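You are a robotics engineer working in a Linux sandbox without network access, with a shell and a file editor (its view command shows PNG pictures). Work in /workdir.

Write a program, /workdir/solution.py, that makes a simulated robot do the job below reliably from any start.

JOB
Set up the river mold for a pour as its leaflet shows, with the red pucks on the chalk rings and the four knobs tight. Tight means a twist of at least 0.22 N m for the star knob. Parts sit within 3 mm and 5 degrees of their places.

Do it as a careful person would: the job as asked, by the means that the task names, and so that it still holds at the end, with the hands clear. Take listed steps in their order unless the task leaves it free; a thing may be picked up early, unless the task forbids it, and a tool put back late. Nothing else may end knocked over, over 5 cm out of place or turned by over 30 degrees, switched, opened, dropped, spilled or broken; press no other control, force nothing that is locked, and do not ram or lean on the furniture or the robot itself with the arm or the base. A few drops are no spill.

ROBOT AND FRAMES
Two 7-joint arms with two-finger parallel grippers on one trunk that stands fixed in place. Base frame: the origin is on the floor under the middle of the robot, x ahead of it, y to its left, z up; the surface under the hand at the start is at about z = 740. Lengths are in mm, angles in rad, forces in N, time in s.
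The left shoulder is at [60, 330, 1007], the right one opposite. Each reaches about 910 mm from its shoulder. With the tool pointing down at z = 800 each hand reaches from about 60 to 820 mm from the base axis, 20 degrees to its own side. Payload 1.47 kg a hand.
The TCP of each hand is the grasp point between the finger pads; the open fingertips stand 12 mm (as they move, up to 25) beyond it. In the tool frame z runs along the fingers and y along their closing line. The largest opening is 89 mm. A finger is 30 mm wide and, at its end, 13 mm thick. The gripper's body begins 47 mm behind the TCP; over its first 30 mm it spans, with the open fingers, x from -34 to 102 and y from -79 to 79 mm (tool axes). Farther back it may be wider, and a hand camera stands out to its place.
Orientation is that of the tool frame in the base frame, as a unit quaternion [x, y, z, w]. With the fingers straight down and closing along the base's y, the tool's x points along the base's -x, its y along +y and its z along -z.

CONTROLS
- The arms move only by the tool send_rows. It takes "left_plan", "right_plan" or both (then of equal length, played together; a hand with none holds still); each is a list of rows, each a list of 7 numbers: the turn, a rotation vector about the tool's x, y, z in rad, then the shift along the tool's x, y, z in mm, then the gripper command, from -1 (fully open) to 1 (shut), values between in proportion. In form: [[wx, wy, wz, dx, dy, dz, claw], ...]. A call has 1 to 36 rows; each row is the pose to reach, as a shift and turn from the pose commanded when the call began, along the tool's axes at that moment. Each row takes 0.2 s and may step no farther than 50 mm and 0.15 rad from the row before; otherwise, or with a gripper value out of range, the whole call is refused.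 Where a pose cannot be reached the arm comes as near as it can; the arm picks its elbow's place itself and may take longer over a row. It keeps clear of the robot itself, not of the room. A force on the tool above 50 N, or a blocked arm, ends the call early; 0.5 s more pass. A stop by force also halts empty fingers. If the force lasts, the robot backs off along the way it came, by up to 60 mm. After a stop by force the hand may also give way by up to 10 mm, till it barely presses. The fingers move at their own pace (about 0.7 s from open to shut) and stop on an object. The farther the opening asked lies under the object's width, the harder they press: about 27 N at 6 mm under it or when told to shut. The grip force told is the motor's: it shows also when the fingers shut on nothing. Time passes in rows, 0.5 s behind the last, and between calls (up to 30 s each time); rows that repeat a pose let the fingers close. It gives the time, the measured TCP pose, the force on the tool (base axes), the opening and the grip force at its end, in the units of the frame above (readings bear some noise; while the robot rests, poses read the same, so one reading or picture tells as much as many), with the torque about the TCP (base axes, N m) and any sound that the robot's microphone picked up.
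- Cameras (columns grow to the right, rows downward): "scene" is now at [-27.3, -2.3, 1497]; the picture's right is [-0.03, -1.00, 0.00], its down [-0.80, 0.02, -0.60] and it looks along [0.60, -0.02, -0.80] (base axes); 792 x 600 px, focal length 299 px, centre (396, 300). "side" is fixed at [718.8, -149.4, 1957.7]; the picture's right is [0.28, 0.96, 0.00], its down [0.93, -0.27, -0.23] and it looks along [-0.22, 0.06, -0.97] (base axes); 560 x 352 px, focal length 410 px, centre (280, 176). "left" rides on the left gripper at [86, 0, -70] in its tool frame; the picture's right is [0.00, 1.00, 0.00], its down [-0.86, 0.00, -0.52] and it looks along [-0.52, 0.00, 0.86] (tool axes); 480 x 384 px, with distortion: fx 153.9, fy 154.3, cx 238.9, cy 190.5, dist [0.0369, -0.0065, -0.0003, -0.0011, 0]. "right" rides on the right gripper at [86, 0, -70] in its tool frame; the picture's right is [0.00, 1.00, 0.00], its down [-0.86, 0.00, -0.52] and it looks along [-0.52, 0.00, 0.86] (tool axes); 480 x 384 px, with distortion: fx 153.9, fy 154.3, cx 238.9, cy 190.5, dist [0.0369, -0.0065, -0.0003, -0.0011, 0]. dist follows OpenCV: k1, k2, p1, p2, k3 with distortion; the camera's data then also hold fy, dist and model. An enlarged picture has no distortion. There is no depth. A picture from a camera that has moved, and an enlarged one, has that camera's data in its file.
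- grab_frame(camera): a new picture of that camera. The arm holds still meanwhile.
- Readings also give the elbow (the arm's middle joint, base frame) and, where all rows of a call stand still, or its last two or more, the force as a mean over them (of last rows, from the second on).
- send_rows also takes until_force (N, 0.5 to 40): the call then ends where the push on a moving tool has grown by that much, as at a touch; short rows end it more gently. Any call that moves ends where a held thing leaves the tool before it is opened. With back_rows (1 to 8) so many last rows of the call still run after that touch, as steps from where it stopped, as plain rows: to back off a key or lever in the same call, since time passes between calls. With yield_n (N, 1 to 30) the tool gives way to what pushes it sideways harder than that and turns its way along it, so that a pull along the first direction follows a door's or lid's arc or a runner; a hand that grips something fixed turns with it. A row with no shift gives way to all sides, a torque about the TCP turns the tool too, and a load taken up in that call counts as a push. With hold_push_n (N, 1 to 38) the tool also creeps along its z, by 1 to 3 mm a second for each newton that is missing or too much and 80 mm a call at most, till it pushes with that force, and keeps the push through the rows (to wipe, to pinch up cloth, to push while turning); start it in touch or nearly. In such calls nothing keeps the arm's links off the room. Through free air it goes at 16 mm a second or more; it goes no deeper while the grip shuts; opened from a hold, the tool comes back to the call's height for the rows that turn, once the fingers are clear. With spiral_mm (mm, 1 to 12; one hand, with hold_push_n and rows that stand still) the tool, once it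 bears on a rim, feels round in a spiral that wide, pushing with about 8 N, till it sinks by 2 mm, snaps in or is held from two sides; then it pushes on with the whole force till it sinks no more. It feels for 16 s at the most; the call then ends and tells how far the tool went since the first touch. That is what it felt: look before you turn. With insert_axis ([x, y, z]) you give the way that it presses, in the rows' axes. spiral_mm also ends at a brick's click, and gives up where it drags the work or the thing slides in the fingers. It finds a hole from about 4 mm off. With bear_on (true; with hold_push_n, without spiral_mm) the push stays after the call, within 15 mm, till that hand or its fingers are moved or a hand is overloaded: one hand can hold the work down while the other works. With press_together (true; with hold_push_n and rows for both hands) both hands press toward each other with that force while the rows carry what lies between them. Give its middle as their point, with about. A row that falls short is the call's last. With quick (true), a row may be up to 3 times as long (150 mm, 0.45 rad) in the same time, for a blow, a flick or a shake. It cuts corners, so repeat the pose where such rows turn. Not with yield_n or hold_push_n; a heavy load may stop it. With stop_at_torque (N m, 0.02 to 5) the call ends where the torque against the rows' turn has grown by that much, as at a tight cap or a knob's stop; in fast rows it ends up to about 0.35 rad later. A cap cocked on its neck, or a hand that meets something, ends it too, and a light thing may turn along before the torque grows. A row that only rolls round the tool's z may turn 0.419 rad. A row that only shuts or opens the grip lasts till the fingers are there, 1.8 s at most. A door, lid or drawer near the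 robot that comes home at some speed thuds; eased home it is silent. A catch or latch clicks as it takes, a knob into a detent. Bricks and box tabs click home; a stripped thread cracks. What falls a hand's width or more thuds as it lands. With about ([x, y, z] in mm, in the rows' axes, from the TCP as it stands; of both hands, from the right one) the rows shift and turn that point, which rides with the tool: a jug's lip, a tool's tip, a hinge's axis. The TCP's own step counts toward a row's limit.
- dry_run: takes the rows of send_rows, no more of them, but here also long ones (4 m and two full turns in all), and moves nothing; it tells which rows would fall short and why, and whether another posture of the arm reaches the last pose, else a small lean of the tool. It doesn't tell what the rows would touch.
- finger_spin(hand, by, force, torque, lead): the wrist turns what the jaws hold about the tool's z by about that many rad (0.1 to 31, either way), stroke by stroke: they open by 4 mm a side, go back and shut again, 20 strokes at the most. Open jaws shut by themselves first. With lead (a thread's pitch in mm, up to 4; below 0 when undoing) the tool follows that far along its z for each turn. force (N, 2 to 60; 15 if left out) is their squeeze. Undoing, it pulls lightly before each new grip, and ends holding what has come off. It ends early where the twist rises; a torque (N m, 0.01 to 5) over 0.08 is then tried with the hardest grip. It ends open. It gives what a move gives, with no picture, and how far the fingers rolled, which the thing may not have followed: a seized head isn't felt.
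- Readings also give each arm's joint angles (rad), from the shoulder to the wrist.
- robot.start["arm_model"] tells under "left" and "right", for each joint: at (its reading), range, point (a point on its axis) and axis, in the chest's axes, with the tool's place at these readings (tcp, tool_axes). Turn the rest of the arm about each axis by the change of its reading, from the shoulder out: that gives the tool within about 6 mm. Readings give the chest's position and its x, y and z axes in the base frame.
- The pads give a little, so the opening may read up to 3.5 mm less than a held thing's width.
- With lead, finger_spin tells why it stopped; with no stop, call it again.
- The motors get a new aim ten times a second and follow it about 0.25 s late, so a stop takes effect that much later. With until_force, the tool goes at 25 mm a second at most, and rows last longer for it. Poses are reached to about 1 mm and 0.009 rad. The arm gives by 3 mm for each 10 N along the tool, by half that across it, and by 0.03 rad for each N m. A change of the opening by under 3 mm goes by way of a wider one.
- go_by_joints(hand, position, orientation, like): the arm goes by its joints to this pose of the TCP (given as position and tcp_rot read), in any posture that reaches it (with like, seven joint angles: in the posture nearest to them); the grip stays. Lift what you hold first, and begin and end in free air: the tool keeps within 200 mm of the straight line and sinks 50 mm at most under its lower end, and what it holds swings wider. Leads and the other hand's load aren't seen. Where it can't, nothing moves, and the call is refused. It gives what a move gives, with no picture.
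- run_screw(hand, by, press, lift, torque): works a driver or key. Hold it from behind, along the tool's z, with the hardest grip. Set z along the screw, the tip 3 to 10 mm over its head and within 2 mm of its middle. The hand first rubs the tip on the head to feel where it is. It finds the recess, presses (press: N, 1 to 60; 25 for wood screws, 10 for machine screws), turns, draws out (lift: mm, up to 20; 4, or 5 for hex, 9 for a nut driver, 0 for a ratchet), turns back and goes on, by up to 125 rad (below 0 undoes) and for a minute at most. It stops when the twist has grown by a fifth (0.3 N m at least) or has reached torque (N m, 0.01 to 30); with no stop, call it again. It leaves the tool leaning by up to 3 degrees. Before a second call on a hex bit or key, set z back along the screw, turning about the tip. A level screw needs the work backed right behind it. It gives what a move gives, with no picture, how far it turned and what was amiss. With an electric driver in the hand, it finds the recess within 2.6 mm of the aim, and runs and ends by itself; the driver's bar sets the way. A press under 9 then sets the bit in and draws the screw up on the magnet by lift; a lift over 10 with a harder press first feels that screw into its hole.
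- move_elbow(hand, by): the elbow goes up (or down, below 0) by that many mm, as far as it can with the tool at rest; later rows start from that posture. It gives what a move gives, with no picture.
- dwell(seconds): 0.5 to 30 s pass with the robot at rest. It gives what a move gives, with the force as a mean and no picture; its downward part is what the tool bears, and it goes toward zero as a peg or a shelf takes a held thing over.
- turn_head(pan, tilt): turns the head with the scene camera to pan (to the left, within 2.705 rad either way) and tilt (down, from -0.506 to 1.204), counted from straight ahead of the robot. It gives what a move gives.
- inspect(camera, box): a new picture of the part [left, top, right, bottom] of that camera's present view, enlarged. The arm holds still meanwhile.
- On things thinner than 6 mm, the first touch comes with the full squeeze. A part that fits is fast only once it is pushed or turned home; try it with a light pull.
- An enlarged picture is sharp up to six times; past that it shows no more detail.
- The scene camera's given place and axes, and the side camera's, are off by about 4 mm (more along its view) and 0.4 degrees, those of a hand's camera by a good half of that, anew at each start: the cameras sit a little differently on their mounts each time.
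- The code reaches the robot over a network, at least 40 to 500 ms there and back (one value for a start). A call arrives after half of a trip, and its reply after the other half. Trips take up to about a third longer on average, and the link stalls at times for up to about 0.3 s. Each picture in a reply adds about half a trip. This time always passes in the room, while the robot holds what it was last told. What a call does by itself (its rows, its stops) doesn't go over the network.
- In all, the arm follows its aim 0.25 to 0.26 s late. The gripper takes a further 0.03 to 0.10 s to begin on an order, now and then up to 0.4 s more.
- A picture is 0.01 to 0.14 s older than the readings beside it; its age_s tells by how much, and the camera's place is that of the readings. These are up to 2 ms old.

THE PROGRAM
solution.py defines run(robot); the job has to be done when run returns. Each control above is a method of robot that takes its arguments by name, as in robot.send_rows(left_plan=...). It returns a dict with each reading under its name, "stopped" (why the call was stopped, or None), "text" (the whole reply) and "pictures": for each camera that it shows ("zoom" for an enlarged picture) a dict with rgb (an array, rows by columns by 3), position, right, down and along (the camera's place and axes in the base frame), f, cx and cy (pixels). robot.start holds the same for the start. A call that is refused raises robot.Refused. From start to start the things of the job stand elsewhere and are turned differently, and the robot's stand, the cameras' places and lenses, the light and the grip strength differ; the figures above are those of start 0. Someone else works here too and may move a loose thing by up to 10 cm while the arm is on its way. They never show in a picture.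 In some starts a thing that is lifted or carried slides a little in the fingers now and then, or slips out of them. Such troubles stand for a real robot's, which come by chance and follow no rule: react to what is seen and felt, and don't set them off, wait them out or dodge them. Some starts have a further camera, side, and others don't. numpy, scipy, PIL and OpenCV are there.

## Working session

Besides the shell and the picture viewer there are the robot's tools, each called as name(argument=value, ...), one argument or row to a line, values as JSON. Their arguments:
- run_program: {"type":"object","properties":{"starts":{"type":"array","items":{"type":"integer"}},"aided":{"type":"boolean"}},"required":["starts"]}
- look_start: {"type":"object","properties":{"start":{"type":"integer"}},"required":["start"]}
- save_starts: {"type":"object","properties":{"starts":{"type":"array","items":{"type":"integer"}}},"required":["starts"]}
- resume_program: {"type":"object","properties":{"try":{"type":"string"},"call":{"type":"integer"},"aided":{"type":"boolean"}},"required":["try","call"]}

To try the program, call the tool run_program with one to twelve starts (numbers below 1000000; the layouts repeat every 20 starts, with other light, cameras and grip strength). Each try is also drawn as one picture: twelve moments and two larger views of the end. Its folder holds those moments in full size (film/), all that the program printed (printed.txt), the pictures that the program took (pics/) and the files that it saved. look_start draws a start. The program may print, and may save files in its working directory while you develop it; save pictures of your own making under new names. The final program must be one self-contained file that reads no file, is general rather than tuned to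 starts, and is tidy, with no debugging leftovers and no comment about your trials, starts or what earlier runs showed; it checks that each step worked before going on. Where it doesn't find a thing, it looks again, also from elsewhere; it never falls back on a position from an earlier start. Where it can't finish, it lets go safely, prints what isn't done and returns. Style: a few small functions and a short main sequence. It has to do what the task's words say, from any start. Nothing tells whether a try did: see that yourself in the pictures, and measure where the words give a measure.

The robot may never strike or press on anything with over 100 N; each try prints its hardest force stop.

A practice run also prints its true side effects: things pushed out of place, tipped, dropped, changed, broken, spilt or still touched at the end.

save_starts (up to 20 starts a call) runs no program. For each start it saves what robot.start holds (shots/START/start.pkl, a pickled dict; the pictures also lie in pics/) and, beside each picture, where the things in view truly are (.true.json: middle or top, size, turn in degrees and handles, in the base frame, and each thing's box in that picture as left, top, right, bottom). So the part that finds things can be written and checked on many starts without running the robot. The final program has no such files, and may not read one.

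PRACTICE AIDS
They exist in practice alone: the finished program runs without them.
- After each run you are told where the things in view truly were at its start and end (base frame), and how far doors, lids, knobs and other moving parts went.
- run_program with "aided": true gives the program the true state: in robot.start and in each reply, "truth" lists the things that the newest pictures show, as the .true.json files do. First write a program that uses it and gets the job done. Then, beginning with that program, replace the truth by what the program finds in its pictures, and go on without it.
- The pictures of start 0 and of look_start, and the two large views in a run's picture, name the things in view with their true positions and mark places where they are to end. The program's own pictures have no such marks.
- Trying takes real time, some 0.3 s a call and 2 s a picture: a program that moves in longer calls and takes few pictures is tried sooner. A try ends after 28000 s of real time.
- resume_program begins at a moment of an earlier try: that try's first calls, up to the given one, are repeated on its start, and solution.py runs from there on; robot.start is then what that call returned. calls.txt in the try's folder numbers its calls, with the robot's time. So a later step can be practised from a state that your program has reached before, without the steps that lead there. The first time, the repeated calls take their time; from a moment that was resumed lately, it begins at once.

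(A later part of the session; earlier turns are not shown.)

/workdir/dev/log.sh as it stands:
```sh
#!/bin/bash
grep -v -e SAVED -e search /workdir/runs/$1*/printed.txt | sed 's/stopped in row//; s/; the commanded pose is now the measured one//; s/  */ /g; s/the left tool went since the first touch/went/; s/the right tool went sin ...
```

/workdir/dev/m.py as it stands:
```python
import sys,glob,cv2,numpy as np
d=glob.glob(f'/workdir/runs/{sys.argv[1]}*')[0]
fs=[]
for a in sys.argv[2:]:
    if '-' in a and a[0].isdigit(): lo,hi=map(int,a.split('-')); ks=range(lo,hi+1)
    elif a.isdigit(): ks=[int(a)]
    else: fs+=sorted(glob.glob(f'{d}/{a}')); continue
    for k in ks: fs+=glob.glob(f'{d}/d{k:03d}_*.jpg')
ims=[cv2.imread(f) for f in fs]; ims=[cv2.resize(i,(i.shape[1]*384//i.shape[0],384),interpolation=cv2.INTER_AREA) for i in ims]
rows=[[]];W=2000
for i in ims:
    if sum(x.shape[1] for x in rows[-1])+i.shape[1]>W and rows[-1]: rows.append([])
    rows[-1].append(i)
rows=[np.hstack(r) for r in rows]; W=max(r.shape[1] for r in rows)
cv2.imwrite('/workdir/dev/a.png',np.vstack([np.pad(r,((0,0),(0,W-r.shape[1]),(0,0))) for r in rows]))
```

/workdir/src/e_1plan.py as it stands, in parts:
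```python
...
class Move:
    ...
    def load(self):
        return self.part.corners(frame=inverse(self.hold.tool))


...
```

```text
[1310s #597]    > left fingers rolled: 2.339 | strokes: 3 | stopped: the twist at the wrist rose to the torque asked for [0.7, -0.3, 0.5] [0.02, -0.01, -0.01]
[1310s #597] spin [ 554.6 -105.   853.3] the twist at the wrist rose to the torque asked for
[1313s #600] check 0.27 0.51 moved [  -0.2    0.2   -0.3   -0.1   -0.1 -407.1] 197 off [  -0.2    0.2   -7.3   -0.1   -0.1 -407.1] at [ 554.28 -105.3   838.66]
[1313s #600] SAVED level 602
[1313s #600] MOVE level right [671.88 102.59] -> [371.5  -30.42 771.  ] 9.2
[1326s #608] sight level 0.68 [-1.3  1.8  0.   0.   0.   0. ] 198
[1331s #610] sight level 0.81 [-0.1 -2.6  0.   0.   0.  -0. ] 199
[1334s #613] at grasp [-0.2  0.8 -0.3 -0.8 -0.9 -0.4]
[1335s #614] width 25.9
[1340s #617] watch 0.91 0.91 moved [ 0.6  0.3  0.5 -0.  -0.1 -0. ] 201 off [  0.1  -0.2 107.2   0.2   1.8   3.6]
[1346s #621] watch 0.84 0.86 moved [ 0.3 -0.   0.3 -0.  -0.1  0. ] 203 off [ 1.8 -2.1  9.9  0.5  1.5 -3.8]
[1348s #625]    > right stopped in row 1 (right hand): touch [1.0, 0.1, 0.4] [0.0, 0.01, -0.01]
[1348s #625] watch 0.91 0.86 moved [-0.2  0.  -0.3 -0.  -0.  -0. ] 205 off [ 0.8  0.9  0.7 -0.8 -7.6  3.9]
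[1352s #631] check 0.94 0.96 moved [-0.6 -0.4 -0.2 -0.  -0.  -0. ] 207 off [ 0.3  0.5  0.5 -0.8 -7.6  3.9] at [371.76 -29.93 771.53]
[1352s #631] SAVED end 633

start 17: the program ran to its end; ended at 1098 s after 556 calls; force stops 0; side effects: none; picture: runs/014_start17/film.png
truly, at the start (base frame, mm): long mold wall middle [532.0, 91.0, 762.0], turned -2.0 degrees; short mold wall middle [509.0, 203.0, 762.0], turned -107.0 degrees; walnut slab middle [490.0, -390.0, 751.0], turned -179.0 degrees; clamp bar middle [527.0, -522.0, 748.0], turned -89.0 degrees; long mold wall middle [555.0, 137.0, 762.0], turned 0.0 degrees; short mold wall middle [545.0, 301.0, 762.0], turned 151.0 degrees; walnut slab middle [587.0, -457.0, 751.0], turned 179.0 degrees; clamp bar middle [475.0, -640.0, 748.0], turned 123.0 degrees; hold-down puck middle [428.0, 279.0, 751.0], turned -170.0 degrees; hold-down puck middle [461.0, 340.0, 751.0], turned 125.0 degrees; hold-down puck middle [630.0, 226.0, 751.0], turned 99.0 degrees; hold-down puck middle [393.0, 218.0, 751.0], turned -41.0 degrees; bubble level middle [396.0, 351.0, 747.0], turned 128.0 degrees; star knob middle [652.0, -54.0, 750.0], turned 130.0 degrees; star knob middle [697.0, -297.0, 750.0], turned 135.0 degrees; star knob middle [702.0, -148.0, 750.0], turned 85.0 degrees
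truly, at the end (base frame, mm): long mold wall middle [581.0, -130.0, 775.0], turned 90.0 degrees; short mold wall middle [515.0, -266.0, 775.0], turned -90.0 degrees; walnut slab middle [479.0, -131.0, 770.0], turned -90.0 degrees; clamp bar middle [515.0, -205.0, 811.0], turned -90.0 degrees; long mold wall middle [449.0, -130.0, 775.0], turned -90.0 degrees; short mold wall middle [515.0, 7.0, 775.0], turned 90.0 degrees; walnut slab middle [551.0, -129.0, 770.0], turned 90.0 degrees; clamp bar middle [516.0, -54.0, 811.0], turned -90.0 degrees; hold-down puck middle [559.0, -204.0, 792.0], turned 140.0 degrees; hold-down puck middle [471.0, -206.0, 792.0], turned 75.0 degrees; hold-down puck middle [471.0, -56.0, 792.0], turned 69.0 degrees; hold-down puck middle [559.0, -54.0, 792.0], turned -71.0 degrees; bubble level middle [396.0, 351.0, 747.0], turned 128.0 degrees; star knob middle [652.0, -54.0, 750.0], turned 130.0 degrees; star knob middle [605.0, -55.0, 829.0], turned 135.0 degrees; star knob middle [425.0, -205.0, 829.0], turned 60.0 degrees
f [ 0.7  0.  36.  -0.1 -2.  10.6]
[742s #505] watch 0.62 0.62 moved [ 0.3 -0.   0.3  0.1 -0.3 -3. ] 166 off [ 1.3 -1.4 12.5 -1.  -1.4 -0.5]
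[744s #509]    > right stopped in row 1 (right hand): touch [-0.3, -0.8, -0.1] [-0.11, 0.0, 0.04]
[744s #509] watch 0.64 0.64 moved [-0.   0.2 -0.1  0.1 -0.3  1. ] 168 off [-0.2  0.2 -0.  -2.7 -2.5 -0.1]
[806s #513]    > right fingers rolled: 18.326 | strokes: 7 [-0.3, 0.0, 0.3] [0.01, 0.03, 0.03]
[806s #513] spin [604.4 -54.6 856.7] None
[868s #514]    > right fingers rolled: 15.708 | strokes: 6 [0.2, 0.2, 0.8] [0.0, 0.0, 0.01]
[868s #514] spin [604.5 -55.7 855. ] None
[902s #515]    > right fingers rolled: 4.084 | strokes: 4 | stopped: the twist at the wrist rose to the torque asked for [0.6, 0.2, 0.1] [0.03, 0.01, 0.01]
[902s #515] spin [604.7 -55.7 854.9] the twist at the wrist rose to the torque asked for
[905s #518] check 0.25 0.62 moved [  -0.2    0.2   -0.3    0.    -0.2 -451.7] 170 off [  -0.2    0.2   -7.3    0.    -0.2 -451.7] at [605.05 -54.42 838.67]
[905s #518] SAVED knob 520
[905s #518] MOVE knob left [ 378.13 -214.61] -> [425.22 -55.25 846.  ] 11.2
[915s #526] sight knob 0.66 [ 0.  -0.3  0.   0.   0.  24. ] 171
[919s #528] sight knob 0.7 [ -0.9   0.1   0.    0.    0.  -21. ] 172
[922s #531] at grasp [-1.7 -2.2  1.4  4.   2.1 -1.5]
[923s #532] width 34.2
[930s #535] watch 0.58 0.60 moved [ 1.1  0.1 -1.3  0.  -0.  24.3] 174 off [ 1.8  0.8 36.4 -1.1 -2.1 24.5]
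[932s #539] watch 0.69 0.57 moved [-0.   0.2  0.2 -0.  -0.   1.6] 176 off [ 0.3 -1.5 12.8  0.3 -1.6 -1.6]
[934s #543]    > left stopped in row 1 (left hand): touch [-0.2, -0.5, 0.6] [-0.01, 0.05, -0.02]
[934s #543] watch 0.68 0.68 moved [ 0.4  0.1  0.2  0.   0.  31.9] 178 off [-0.6 -0.   0.3  0.9 -1.8 29.7]
[998s #547]    > left fingers rolled: 18.5 | strokes: 7 [0.0, 0.8, 0.0] [-0.05, 0.01, -0.01]
[998s #547] spin [425.2 -54.8 853.8] None
[1058s #548]    > left fingers rolled: 16.232 | strokes: 6 [0.8, 0.1, -0.2] [0.01, -0.03, -0.01]
[1058s #548] spin [425.9 -55.4 852.6] None
[1091s #549]    > left fingers rolled: 3.211 | strokes: 4 | stopped: the twist at the wrist rose to the torque asked for [0.5, 0.1, 0.4] [0.02, 0.0, 0.02]
[1091s #549] spin [425.9 -55.3 852.9] the twist at the wrist rose to the torque asked for
[1094s #552] check 0.28 0.46 moved [  -0.6    1.9   -3.3   -0.    -0.  -455.1] 180 off [ -2.   -0.  -10.3  -0.   -0.  801.6] at [424.56 -53.31 835.74]
[1094s #552] SAVED knob 554
[1094s #552] GIVE UP LOST knob
[1094s #552] SAVED end 554

start 18: the program ran to its end; ended at 1325 s after 634 calls; force stops 0; side effects: none; picture: runs/014_start18/film.png
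truly, at the start (base frame, mm): long mold wall middle [538.0, 165.0, 762.0], turned -8.0 degrees; short mold wall middle [412.0, 292.0, 762.0], turned -76.0 degrees; walnut slab middle [508.0, -273.0, 751.0], turned -5.0 degrees; clamp bar middle [457.0, -428.0, 748.0], turned -93.0 degrees; long mold wall middle [483.0, 225.0, 762.0], turned -1.0 degrees; short mold wall middle [359.0, 484.0, 762.0], turned -176.0 degrees; walnut slab middle [615.0, -357.0, 751.0], turned 0.0 degrees; clamp bar middle [486.0, -506.0, 748.0], turned -81.0 degrees; hold-down puck middle [527.0, 367.0, 751.0], turned -129.0 degrees; hold-down puck middle [323.0, 381.0, 751.0], turned -70.0 degrees; hold-down puck middle [431.0, 381.0, 751.0], turned 122.0 degrees; hold-down puck middle [377.0, 350.0, 751.0], turned 25.0 degrees; bubble level middle [604.0, 417.0, 747.0], turned -4.0 degrees; star knob middle [704.0, 306.0, 750.0], turned 153.0 degrees; star knob middle [594.0, 325.0, 750.0], turned -12.0 degrees; star knob middle [653.0, -156.0, 750.0], turned -146.0 degrees
truly, at the end (base frame, mm): long mold wall middle [531.0, -30.0, 775.0], turned 90.0 degrees; short mold wall middle [466.0, 106.0, 775.0], turned -90.0 degrees; walnut slab middle [502.0, -30.0, 770.0], turned 90.0 degrees; clamp bar middle [464.0, -105.0, 811.0], turned -90.0 degrees; long mold wall middle [399.0, -30.0, 775.0], turned -90.0 degrees; short mold wall middle [465.0, -166.0, 775.0], turned 90.0 degrees; walnut slab middle [428.0, -30.0, 770.0], turned -90.0 degrees; clamp bar middle [465.0, 44.0, 811.0], turned -90.0 degrees; hold-down puck middle [509.0, -106.0, 792.0], turned -179.0 degrees; hold-down puck middle [422.0, 44.0, 792.0], turned -120.0 degrees; hold-down puck middle [420.0,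 -105.0, 792.0], turned 62.0 degrees; hold-down puck middle [510.0, 45.0, 792.0], turned -14.0 degrees; bubble level middle [372.0, -30.0, 761.0], turned -64.0 degrees; star knob middle [555.0, -105.0, 829.0], turned 65.0 degrees; star knob middle [375.0, 45.0, 829.0], turned -77.0 degrees; star knob middle [375.0, -105.0, 829.0], turned -152.0 degrees
] 183 off [  -0.2    0.2   -7.8    0.1   -0.2 -376. ] at [554.72  45.93 838.25]
[1097s #557] SAVED knob 559
[1097s #557] MOVE knob left [703.4 306.2] -> [ 555.02 -104.28  846.  ] 2.7
[1108s #565] sight knob 0.67 [0.  0.4 0.  0.  0.  9.5] 184
[1112s #567] sight knob 0.61 [ 1.2 -1.4  0.   0.   0.   3.1] 185
[1115s #570] at grasp [3.2 0.1 1.  0.  0.  1.8]
[1116s #571] width 35.1
[1121s #574] watch 0.59 0.58 moved [-3.8  1.  -0.5 -0.1 -0.2 -5.2] 187 off [-4.5  0.4 37.1 -1.8 -0.8 -7. ]
[1123s #578] watch 0.69 0.69 moved [-0.3 -0.4 -0.1 -0.1 -0.2  7.6] 189 off [ 0.8 -0.6 11.8  0.1 -0.1 11.5]
[1125s #582] watch 0.71 0.71 moved [ 0.  -0.1 -0.   0.  -0.3  1.1] 191 off [-0.4  0.2 -0.  -1.2  0.2  2.6]
[1188s #586]    > left fingers rolled: 19.373 | strokes: 7 [-0.1, 1.0, -0.2] [0.02, 0.01, 0.02]
[1188s #586] spin [ 555.  -105.6  856.1] None
[1248s #587]    > left fingers rolled: 15.882 | strokes: 6 [-0.6, 0.1, -0.4] [0.01, -0.01, 0.05]
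[1248s #587] spin [ 555.7 -105.8  854.3] None
[1275s #588]    > left fingers rolled: 2.723 | strokes: 3 | stopped: the twist at the wrist rose to the torque asked for [0.9, 0.0, 0.2] [-0.04, 0.0, 0.0]
[1275s #588] spin [ 555.7 -105.5  854.1] the twist at the wrist rose to the torque asked for
[1278s #591] check 0.31 0.56 moved [   1.2   -0.2   -2.6    0.     0.  -428.5] 193 off [   1.2   -0.2   -9.6    0.     0.  -428.5] at [ 556.19 -104.49  836.44]
[1278s #591] SAVED level 593
[1278s #591] MOVE level left [604.66 418.16] -> [371.98 -29.38 771.  ] 9.2
[1286s #597] sight level 0.69 [-0.1  0.7  0.   0.   0.  -0. ] 194
[1290s #599] sight level 0.75 [-0.9 -1.1  0.   0.   0.  -0. ] 195
[1293s #602] at grasp [-1.2 -2.4  0.4 -3.5  3.3  0. ]
[1294s #603] width 25.6
[1300s #607] watch 0.89 0.88 moved [ 0.4  0.3  0.4  0.  -0.1  0. ] 197 off [  0.2   0.1 108.5  -2.2   2.6  -1.7]
[1305s #611] watch 0.86 0.88 moved [ 0.3  0.   0.4  0.  -0.1 -0. ] 199 off [-2.2 -0.4  7.7 -3.   3.  -1.8]
[1306s #615]    > left stopped in row 1 (left hand): touch [1.2, 0.0, 0.0] [0.0, 0.01, 0.0]
[1306s #615] watch 0.90 0.90 moved [-0.1  0.  -0.1  0.1 -0.1  0. ] 201 off [-1.7  0.   4.2  3.3 -7.3 -0.2]
[1314s #619] watch 0.95 0.94 moved [-0.1 -0.  -0.2  0.  -0.   0. ] 203 off [ 0.2 -1.4 -0.6  2.3  0.3  1.7]
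[1315s #623] watch 0.95 0.94 moved [-0.1 -0.  -0.2  0.  -0.   0. ] 205 off [ 0.4 -0.5 -0.  -1.  -0.8 -1.3]
[1318s #629] check 0.95 0.92 moved [-0.1  0.5 -0.4  0.  -0.  -0. ] 207 off [ 0.3 -0.  -0.5 -0.9 -0.8 -1.3] at [372.32 -29.39 770.55]
[1318s #629] SAVED end 631
```

```bash
cd /workdir; for s in 6 7 8 9 10 11 12 13 14 16 17 18; do echo == $s; dev/log.sh 014_start$s/ | awk '/MOVE/{n++; m=$0} /TROUBLE|left the tool|GIVE|passed its limit/{print n": "$0} /drag/{print}' | cut -c1-130; grep "search knob" runs/014_start$s/printed.txt | head -1 | cut -c1-170; done
```

```text
== 6
[53s #31] search knob 0.82(705,-88,5) 0.80(676,-250,66) 0.76(686,-23,64) 0.73(814,80,41) 0.51(695,-87,74) 0.49(803,79,43) 0.40(677,-23,62)
== 7
[52s #31] search knob 0.80(749,-133,24) 0.74(707,-2,31) 0.73(434,-125,24) 0.72(434,-126,25) 0.47(692,-3,58) 0.45(739,-131,27) 0.34(690,-235,43)
== 8
[46s #30] search knob 0.85(622,-46,17) 0.82(594,-126,34) 0.81(671,218,30) 0.78(609,72,58) 0.48(600,71,58) 0.46(586,-125,35) 0.43(613,-46,17)
== 9
[62s #31] search knob 0.81(778,-143,22) 0.80(716,-135,23) 0.80(753,-239,25) 0.79(552,242,19) 0.45(706,-133,25) 0.44(743,-236,24) 0.43(544,239,19)
== 10
[58s #30] search knob 0.81(677,-216,50) 0.81(697,-292,6) 0.80(685,-140,16) 0.79(617,329,11) 0.49(675,-137,14) 0.46(668,-213,50) 0.37(609,324,10)
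== 11
[51s #31] search knob 0.84(626,81,25) 0.81(512,401,43) 0.80(730,-208,53) 0.80(622,-139,30) 0.48(617,80,24) 0.44(613,-137,30) 0.41(718,-206,48)
== 12
[61s #31] search knob 0.81(761,-278,3) 0.79(425,-185,31) 0.78(789,298,59) 0.75(699,36,66) 0.45(419,-182,31) 0.42(778,294,58) 0.38(751,-273,17)
== 13
[61s #31] search knob 0.81(629,-131,32) 0.77(334,-72,66) 0.76(632,-50,31) 0.75(334,-72,66) 0.73(333,23,55) 0.72(333,23,55) 0.49(621,-129,32)
== 14
[53s #31] search knob 0.74(376,-53,67) 0.73(654,-255,38) 0.72(376,-53,66) 0.70(653,-181,24) 0.45(640,-181,59) 0.44(640,-192,59) 0.34(687,161,62)
== 16
[52s #30] search knob 0.82(391,-248,54) 0.78(611,98,71) 0.78(644,-48,58) 0.76(648,28,44) 0.53(635,-47,59) 0.44(639,27,46) 0.42(602,97,72)
== 17
[51s #30] search knob 0.80(702,-148,66) 0.80(697,-296,45) 0.76(378,-215,14) 0.42(688,-293,46) 0.37(689,-147,55) 0.35(641,-43,57) 0.28(372,-211,15)
== 18
[48s #30] search knob 0.82(593,325,41) 0.79(658,-428,18) 0.76(653,-156,53) 0.76(703,306,62) 0.45(585,321,41) 0.42(694,302,65) 0.30(644,-150,31)grep: /workdir/runs/014_start6/*/printed.txt: No such file or directory
grep: /workdir/runs/014_start7/*/printed.txt: No such file or directory
grep: /workdir/runs/014_start8/*/printed.txt: No such file or directory
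grep: /workdir/runs/014_start9/*/printed.txt: No such file or directory
grep: /workdir/runs/014_start10/*/printed.txt: No such file or directory
grep: /workdir/runs/014_start11/*/printed.txt: No such file or directory
grep: /workdir/runs/014_start12/*/printed.txt: No such file or directory
grep: /workdir/runs/014_start13/*/printed.txt: No such file or directory
grep: /workdir/runs/014_start14/*/printed.txt: No such file or directory
grep: /workdir/runs/014_start16/*/printed.txt: No such file or directory
grep: /workdir/runs/014_start17/*/printed.txt: No such file or directory
grep: /workdir/runs/014_start18/*/printed.txt: No such file or directory
```

```bash
cd /workdir; cat > dev/log.sh <<'EOF'
#!/bin/bash
d=$(ls -d /workdir/runs/$1 2>/dev/null || ls -d /workdir/runs/$1* | head -1); f=$d/log.txt; [ -f $f ] || f=$d/printed.txt
grep -v -e SAVED -e search $f | sed 's/stopped in row//; s/; the commanded pose is now the measured one//; s/  */ /g; s/the left tool went since the first touch/went/; s/the right tool went since the first touch/went/; s/it sank and bears again, or is held from two sides/sank/' | cut -c1-200
EOF
for s in 6 7 8 9 10 11 12 13 14 16 17 18; do echo == $s; dev/log.sh 014_start$s | awk '/MOVE/{n++; m=$0} /TROUBLE|left the tool|GIVE|passed its limit/{print n": "$0} /drag/{print} /watch/{ if ($7!="" ) { s=$0; sub(/.*moved \[ */,"",s); split(s,a," "); if (a[1]^2+a[2]^2+a[3]^2>12) print n": "$0 } }' | cut -c1-130; done
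```

```text
== 6
9: [465s #365] watch 0.84 0.85 moved [-1.5 0.4 -3.1 -0. -0. -0. ] 117 off [-1. -0.1 79.8 0.7 -0.6 -1.9]
19: [1442s #693] > left stops so far: 1, the hardest at 50 N | 1 (left hand): the force on the tool passed its limit at 50 N (the 
== 7
4: [219s #150] watch 0.53 0.53 moved [ 3.6 -0.1 -0.6 -0. -10.3 -1.2] 47 off [ 2.4 0.2 122.7 -0.9 -9.7 -1.9]
15: [824s #547] watch 0.53 0.54 moved [-1.3 -2.1 -2.6 0. -0.1 5.4] 182 off [ -1.7 -1.9 120.2 0.6 -1.9 5.4]
18: [1252s #661] GIVE UP LOST knob
== 8
5: [233s #180] TROUBLE a slab is not where it was
6: [259s #198] > right 3 (right hand): the held thing left the tool [0.0, 0.3, 1.8] [0.01, -0.01, -0.02]
6: [259s #198] TROUBLE the hand is held back
8: [342s #259] watch 0.68 0.70 moved [-1.3 -0.1 -4. 0. 8.2 0.4] 78 off [ -1.8 0.3 100.9 3. 10.1 6.7]
16: [798s #536] watch 0.60 0.69 moved [-2.3 0.1 -2.7 0.1 -0.2 7.4] 168 off [-1.2 1.9 35.5 -4.1 -3.5 6.9]
== 9
17: [1348s #588] > right 4 (right hand): the held thing left the tool [-0.4, 0.0, -0.8] [0.02, -0.01, 0.0]
17: [1348s #588] TROUBLE the hand is held back
17: [1355s #591] GIVE UP LOST knob
== 10
== 11
4: [199s #149] > left stopped (left hand): the held thing left the tool [-0.2, 0.9, -0.7] [-0.02, -0.06, -0.02]
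4: [199s #149] TROUBLE the hand was stopped on its way
5: [225s #168] > left heard: thud | stopped (left hand): the held thing left the tool [0.5, 0.7, -0.6] [0.02, 0.01, -0.02]
5: [225s #168] TROUBLE the hand was stopped on its way
7: [299s #230] watch 0.45 0.55 moved [ 0.1 0.1 -5.4 0. -43.7 6.7] 71 off [ 0.4 0.3 39.2 -3.2 -45. 4. ]
8: [343s #266] watch 0.48 0.71 moved [ 4.7 0.3 -2.3 0. 41.6 -18.1] 82 off [ 4.7 1.6 101.9 -3.3 40.8 -18.7]
15: [577s #485] TROUBLE the fingers missed a knob
== 12
== 13
1: [110s #47] watch 0.71 0.66 moved [-3.5 -0.1 -1. 0.2 2.8 2.4] 13 off [ -3. -0.4 108.7 2.1 -1.5 4. ]
16: [1348s #658] TROUBLE a knob does not go into its place
== 14
12: [527s #420] > right 2 (right hand): the held thing left the tool [0.7, -0.1, 1.3] [-0.03, 0.01, -0.03]
12: [527s #420] TROUBLE the hand is held back
16: [807s #540] watch 0.44 0.56 moved [-0. -0.3 -5. 0.2 -0.2 -0.2] 174 off [ 0.1 -1. 6.2 2.1 -1.6 -6.4]
17: [1165s #584] GIVE UP LOST knob
== 16
5: [235s #176] TROUBLE a slab is not where it was
== 17
15: [1094s #552] GIVE UP LOST knob
== 18
2: [118s #74] watch 0.84 0.84 moved [-3.3 0.1 -1.9 -0.2 2.3 0.4] 23 off [ -2.6 0.2 108.6 1. -0.3 -2.8]
4: [185s #141] watch 0.47 0.65 moved [ -0.4 0.4 4. -0. -15. 4.4] 47 off [ 1.2 1.8 114.4 -2.5 -11.2 5.9]
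6: [262s #213] TROUBLE a slab is not where it was
10: [416s #337] watch 0.83 0.83 moved [-3. 0.7 1.6 -0. 0. -0. ] 109 off [-2.7 3. 84.8 -1. -4.1 0.5]
15: [734s #498] watch 0.64 0.74 moved [-4.8 0.3 -1.2 0.2 0. -4. ] 163 off [-4.5 0.6 36.3 -1.9 0.4 -6.9]
17: [1121s #574] watch 0.59 0.58 moved [-3.8 1. -0.5 -0.1 -0.2 -5.2] 187 off [-4.5 0.4 37.1 -1.8 -0.8 -7. ]
```

```bash
cd /workdir; ls runs/014_start7/pics | head -30 | tr '\n' ' '; ls runs/014_start7/pics | wc -l; du -sh runs; df -h /workdir | tail -1; dev/log.sh 014_start11 | grep -B8 -A3 "missed a knob" | cut -c1-150;  dev/log.sh 014_start13 | grep -B26 -A3 "does not go" | cut -c1-150
```

```text
000_left.json 000_left.png 000_right.json 000_right.png 000_scene.json 000_scene.png 000_side.json 000_side.png 002_scene.json 002_scene.png 007_zoom.json 007_zoom.png 008_zoom.json 008_zoom.png 009_zoom.json 009_zoom.png 013_zoom.json 013_zoom.png 016_zoom.json 016_zoom.png 018_zoom.json 018_zoom.png 021_zoom.json 021_zoom.png 027_zoom.json 027_zoom.png 030_zoom.json 030_zoom.png 032_zoom.json 032_zoom.png 640
2.0G	runs
/dev/vda        252G  3.5G   78G   5% /
[556s #463] watch 0.87 0.87 moved [ 0.1 -0.2 -0.2 -0. 2.4 1.5] 147 off [-0.4 1.5 34. -1.2 4.3 2.6]
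[559s #467] watch 0.82 0.82 moved [-0.1 -0. 0.2 -0. -1.5 0.5] 149 off [ 0.2 0.2 -0.1 3.6 -0.1 2.6]
[563s #473] check 0.87 0.87 moved [-0.5 -0.2 0.1 0. 2.5 -1. ] 151 off [-0.4 0. -0. 3.6 2.4 1.5] at [463.54 95.09 818.97]
[563s #473] MOVE knob right [ 730.06 -207.96] -> [553.82 -54.97 846. ] 2.6
[569s #479] sight knob 0.71 [1.5 0.5 0. 0. 0. 0.7] 152
[573s #481] sight knob 0.75 [ 1.1 0.3 0. 0. 0. -2.1] 153
[576s #484] at grasp [-0. -1.4 -1.6 4.3 1.3 5. ]
[577s #485] width 0.0
[577s #485] TROUBLE the fingers missed a knob
[578s #486] hand at [ 733. -206.6 773. ]
[584s #489] TRUTH star knob [513.0, 401.0, 750.0] 134.0 tilt 0
[584s #489] TRUTH star knob [809.0, -218.0, 750.0] -73.0 tilt 0
[1274s #594] > left 1 (left hand): touch [-0.4, -0.3, 1.1] [0.03, -0.02, -0.02]
[1274s #594] watch 0.88 0.87 moved [ 0. -0. 0.1 -0. -0. -1.4] 201 off [ 0.6 -0.4 2.8 -1.8 -2.5 -2.6]
[1282s #598] watch 0.87 0.87 moved [-0. -0. 0.1 -0. -0. 0.5] 203 off [-0.9 0.5 3.8 3.1 1.2 2.4]
[1284s #602] > left 1 (left hand): touch [-0.4, 0.2, 1.0] [0.0, -0.01, -0.02]
[1284s #602] watch 0.88 0.88 moved [-0. 0. -0. -0. -0. -2.5] 205 off [-0.8 0.6 3.5 3. -1.2 0.3]
[1292s #606] watch 0.89 0.89 moved [-0. -0. 0. -0. -0. 1.1] 207 off [-0.2 0.6 4. 2.5 7.2 3. ]
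[1295s #610] > left 1 (left hand): touch [-0.2, -0.2, 2.4] [0.02, -0.03, 0.0]
[1295s #610] watch 0.87 0.87 moved [ 0.1 -0. 0. -0. -0. -2.5] 209 off [ 0.1 0.3 3.6 -4.8 4.8 3.6]
[1298s #614] watch 0.91 0.91 moved [-0. -0. -0. -0. -0. -2.3] 211 off [ 0.2 0. 5.8 1.6 -4.3 -6.9]
[1300s #618] > left 1 (left hand): touch [-0.5, -0.6, 0.9] [-0.01, -0.02, 0.02]
[1300s #618] watch 0.85 0.86 moved [ 0. 0. 0. -0. -0. 0.2] 213 off [-1.5 0.5 4.4 2. -0.2 -6.9]
[1308s #622] watch 0.82 0.82 moved [-0. 0. -0.1 -0. -0. -2.5] 215 off [ 1.2 -0.8 3.3 2.3 3. -0.9]
[1311s #626] > left 1 (left hand): touch [0.0, 0.8, 1.7] [0.0, -0.01, 0.02]
[1311s #626] watch 0.84 0.82 moved [-0. -0. -0. -0. -0. -1.] 217 off [ 1.4 -0.9 3.2 2.3 2.9 -2.1]
[1319s #630] watch 0.86 0.86 moved [-0. 0. 0.1 -0. -0. 0.8] 219 off [-0.2 0.4 3.6 -2.8 -4.8 4. ]
[1322s #634] > left 1 (left hand): touch [-0.5, 0.6, 2.0] [0.04, -0.01, -0.01]
[1322s #634] watch 0.84 0.84 moved [-0. -0. 0. -0. -0. -0.5] 221 off [-0.5 -0.1 3.8 -0.3 0.2 -2. ]
[1324s #638] watch 0.91 0.91 moved [-0. -0. -0. -0. -0. -3.2] 223 off [-0.2 -0.1 5.5 -1.1 -0.3 -5.6]
[1326s #642] > left 1 (left hand): touch [-1.4, 0.2, 0.8] [-0.02, 0.0, -0.01]
[1326s #642] watch 0.87 0.87 moved [ 0. 0. 0. -0. -0. 2.3] 225 off [ 1.2 -0.1 2.9 -0.4 -1.5 0.3]
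[1335s #646] watch 0.87 0.87 moved [-0.1 -0. 0.1 -0. -0. 0.4] 227 off [-1.2 -0. 3.8 1.1 -0.1 4.8]
[1337s #650] > left 1 (left hand): touch [1.2, -0.9, 0.1] [0.02, -0.02, 0.0]
[1337s #650] watch 0.87 0.87 moved [ 0. 0. 0. -0. -0. 0.3] 229 off [-0.8 -0. 3.9 0.9 -3.4 4.6]
[1345s #654] watch 0.86 0.86 moved [-0. 0. -0. -0. -0. -2.6] 231 off [ 0.2 0.3 3.9 -0.4 -1.7 -2.3]
[1348s #658] > left 1 (left hand): touch [0.7, 0.4, 1.3] [-0.01, -0.01, 0.03]
[1348s #658] watch 0.85 0.85 moved [-0. -0. 0.1 -0. -0. -1.5] 233 off [ 0.3 0.2 3.9 1.4 0.4 -3.5]
[1348s #658] TROUBLE a knob does not go into its place
[1351s #662] hand at [385.2 93. 769.5]
[1358s #665] TRUTH star knob [555.0, -55.0, 829.0] -152.0 tilt 0
[1358s #665] TRUTH star knob [555.0, -205.0, 829.0] 63.0 tilt 0
```

```bash
cd /workdir; cat > /tmp/t.py <<'EOF'
import cv2,json,glob,numpy as np
ims=[]
for s,p in ((7,(711,-229,760)),(14,(664,-53,760)),(17,(652,-54,760))):
    fs=sorted(glob.glob(f'/workdir/runs/014_start{s}/pics/*_zoom.json'))[:16]
    best=None
    for f in fs[11:15]:
        j=json.load(open(f)); im=cv2.imread(f[:-4]+'png')
        if j['position'][2]<1400: continue
        d=np.array(p)-j['position']; z=d@j['along']; u=j['cx']+j['f']*(d@j['right'])/z; v=j['cy']+j['f']*(d@j['down'])/z
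        print(s,f[-14:],im.shape,round(j['f']),round(u),round(v))
        if 0<u<im.shape[1] and 0<v<im.shape[0]: best=cv2.getRectSubPix(im,(200,200),(u,v))
    ims.append(cv2.resize(best,(500,500),interpolation=cv2.INTER_CUBIC))
cv2.imwrite('/workdir/dev/a.png',np.hstack(ims))
EOF
python3 /tmp/t.py
```

```text
7 /039_zoom.json (600, 792, 3) 1756 500 73
7 /040_zoom.json (600, 792, 3) 942 -13 172
7 /041_zoom.json (600, 792, 3) 957 484 132
7 /042_zoom.json (600, 792, 3) 902 1064 103
14 /039_zoom.json (600, 792, 3) 1706 201 84
14 /040_zoom.json (600, 792, 3) 955 -169 214
14 /041_zoom.json (600, 792, 3) 966 323 172
14 /042_zoom.json (600, 792, 3) 909 909 141
17 /038_zoom.json (600, 792, 3) 1698 206 102
17 /039_zoom.json (600, 792, 3) 973 -175 219
17 /040_zoom.json (600, 792, 3) 986 328 184
17 /041_zoom.json (600, 792, 3) 941 922 156
```

View /workdir/dev/a.png

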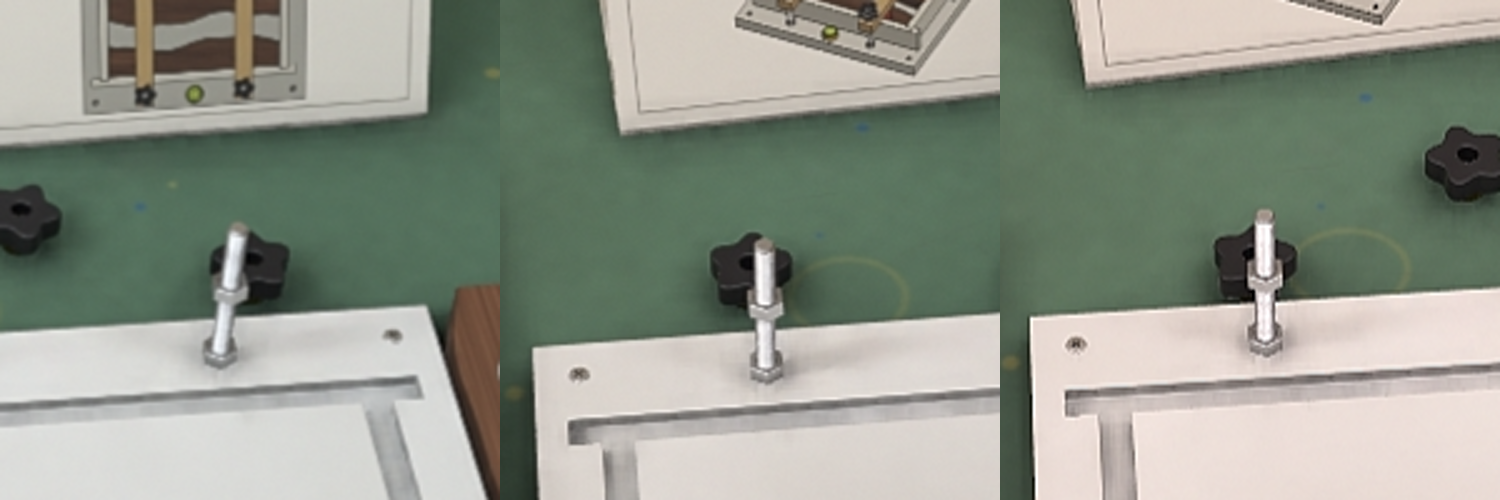

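```bash
cd /workdir; for s in 7 11 16; do echo == $s; dev/log.sh 014_start$s | awk '/ mold /{print} /MOVE/{m=$4} /watch/{w=$0} /check/{ if (m=="puck") {sub(/.*off/,"",w); s=$0; sub(/.*off/,"",s); print m,w,s}; if (m=="slab") {s=$0; sub(/.*off/,"",s); print m,s} }' | cut -c1-150; done; grep -n -A3 -B3 "passed its limit" runs/014_start6/calls.txt | cut -c1-400; grep -e "^69[0-3]" runs/014_start6/calls.txt | cut -c1-300;  python3 dev/m.py 014_start6 223 225 227
```

```text
== 7
[52s #31] mold [ 565.49 -129.4 759. ] -0.0013136339367792176 head [ 0.65 -1.77 11.41 3.04 0.08 -6.08]
slab  [-0.9 -1.1 0.1 -3.2 1.2 2. ] at [ 585.5 -130.31 781.13]
slab  [-0.8 3.2 -0.2 0.1 -2.6 4.4] at [ 598.68 -130.24 780.83]
slab  [ 0.1 -0.3 -0.5 -0. -1.6 1. ] at [ 602.23 -129.36 780.53]
slab  [ 0.2 -0.6 -0.1 1.6 -0. -5.1] at [ 546.02 -129.55 780.85]
slab  [-0.3 -0.2 0. -0. -0.5 -0.9] at [ 528.87 -129.01 781.03]
puck  [-0.2 -0. -0.6 1.1 -2.5 0.6]  [-0.5 0.4 -0.1 1.2 -2.5 0.6] at [610.09 -54.03 802.58]
puck  [-1.7 -0.4 -0.5 -6.6 -0.8 4.2]  [-1.5 -0.2 0.1 -6.6 -0.8 4.2] at [519.28 -54.18 803.12]
puck  [ 1.5 1. -0.2 -0.1 0.4 3.5]  [ 1.5 1.3 0.3 -0.1 0.4 3.5] at [ 521.94 -202.71 803.37]
puck  [-0.9 0.5 -0.1 -2.3 -3. 1.2]  [-0.5 0.2 -0.1 -2.2 -3.1 1.2] at [ 609.96 -204.17 802.33]
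== 11
[51s #31] mold [463.85 20.08 759. ] -0.00047227831505698746 head [-4.26 0.54 -0.46 3.46 1.22 3.56]
[203s #152] TRUTH long mold wall [531.0, 20.0, 775.0] 90.0 tilt 0
[203s #152] TRUTH short mold wall [465.0, 156.0, 775.0] -90.0 tilt 0
[203s #152] TRUTH long mold wall [399.0, 20.0, 775.0] -90.0 tilt 0
[203s #152] TRUTH short mold wall [468.0, 521.0, 762.0] -102.0 tilt 0
[230s #171] TRUTH long mold wall [531.0, 20.0, 775.0] 90.0 tilt 0
[230s #171] TRUTH short mold wall [465.0, 156.0, 775.0] -90.0 tilt 0
[230s #171] TRUTH long mold wall [399.0, 20.0, 775.0] -90.0 tilt 0
[230s #171] TRUTH short mold wall [574.0, 205.0, 762.0] -96.0 tilt 0
slab  [ 1.2 1.7 -0.5 3.2 -1.4 -13. ] at [446.61 18.88 780.55]
slab  [-0.6 0.2 -0.3 -0.1 1. 0.7] at [427.69 20.73 780.71]
slab  [ 0.3 0. 0.1 2.5 -2.7 3.8] at [482.7 20.38 781.11]
slab  [ 1.3 -0.9 -0.7 -0. -0. 0.8] at [501.2 21.32 780.26]
puck  [ 0.9 -0.5 0.8 -4.3 3.1 -6.5]  [ 1. 0. -0. -4.2 3.2 -6.5] at [420.38 -54.26 802.62]
puck  [1.1 0.4 0.2 1.1 6.8 1.6]  [ 0.8 1.2 -0.2 1.2 6.8 1.6] at [420.16 96.87 802.58]
puck  [ 0.5 -0.6 1.4 3.8 1.1 2.4]  [0.3 0.2 1.1 3.9 1.1 2.4] at [509.73 96.47 803.34]
puck  [ 1.6 -0.8 0.9 3.6 0.5 1. ]  [ 1.7 -0.8 0.3 3.7 0.5 1. ] at [511.22 -54.46 802.6 ]
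== 16
[52s #30] mold [464.5 -30.48 759. ] -0.000598852735624912 head [ 1.27 3.27 -1.08 7.43 -1.26 6.87]
slab  [-0. 0.4 -0.7 3.9 2.4 -0.1] at [445.98 -30.44 780.31]
slab  [ 0.5 0.4 -0.7 -0. 0.6 -0.9] at [428.52 -30.96 780.32]
slab  [-0.3 -0.4 -0.3 -1.6 2.2 -6.2] at [483.79 -30.77 780.73]
slab  [ 0. 0.9 -1.1 -0.1 -3. -1.5] at [500.01 -30.49 779.87]
puck  [-0.9 0.2 -0.3 -1.5 1.7 2.3]  [-0.9 0.3 -0.3 -1.5 1.8 2.3] at [ 507.27 -105.27 801.37]
puck  [-3.2 1.4 0.4 6.4 -0.2 -1.5]  [-1.7 1.1 0.4 6.3 -0.3 -1.5] at [418.62 45.15 802.72]
puck  [-2.4 -1. -0.5 -1.8 2.4 0.5]  [-1.6 -0.9 1.6 -1.8 2.4 0.5] at [506.9 43.56 803.72]
puck  [-1.5 0.6 -0.6 2.1 0.1 1.1]  [ 0.2 0.7 -0.2 2.2 0. 1.1] at [ 420.32 -105.28 802.08]
690 1440.7 s inspect
691 1440.9 s inspect
692 1442.3 s send_rows
693 1442.3 s inspect
```

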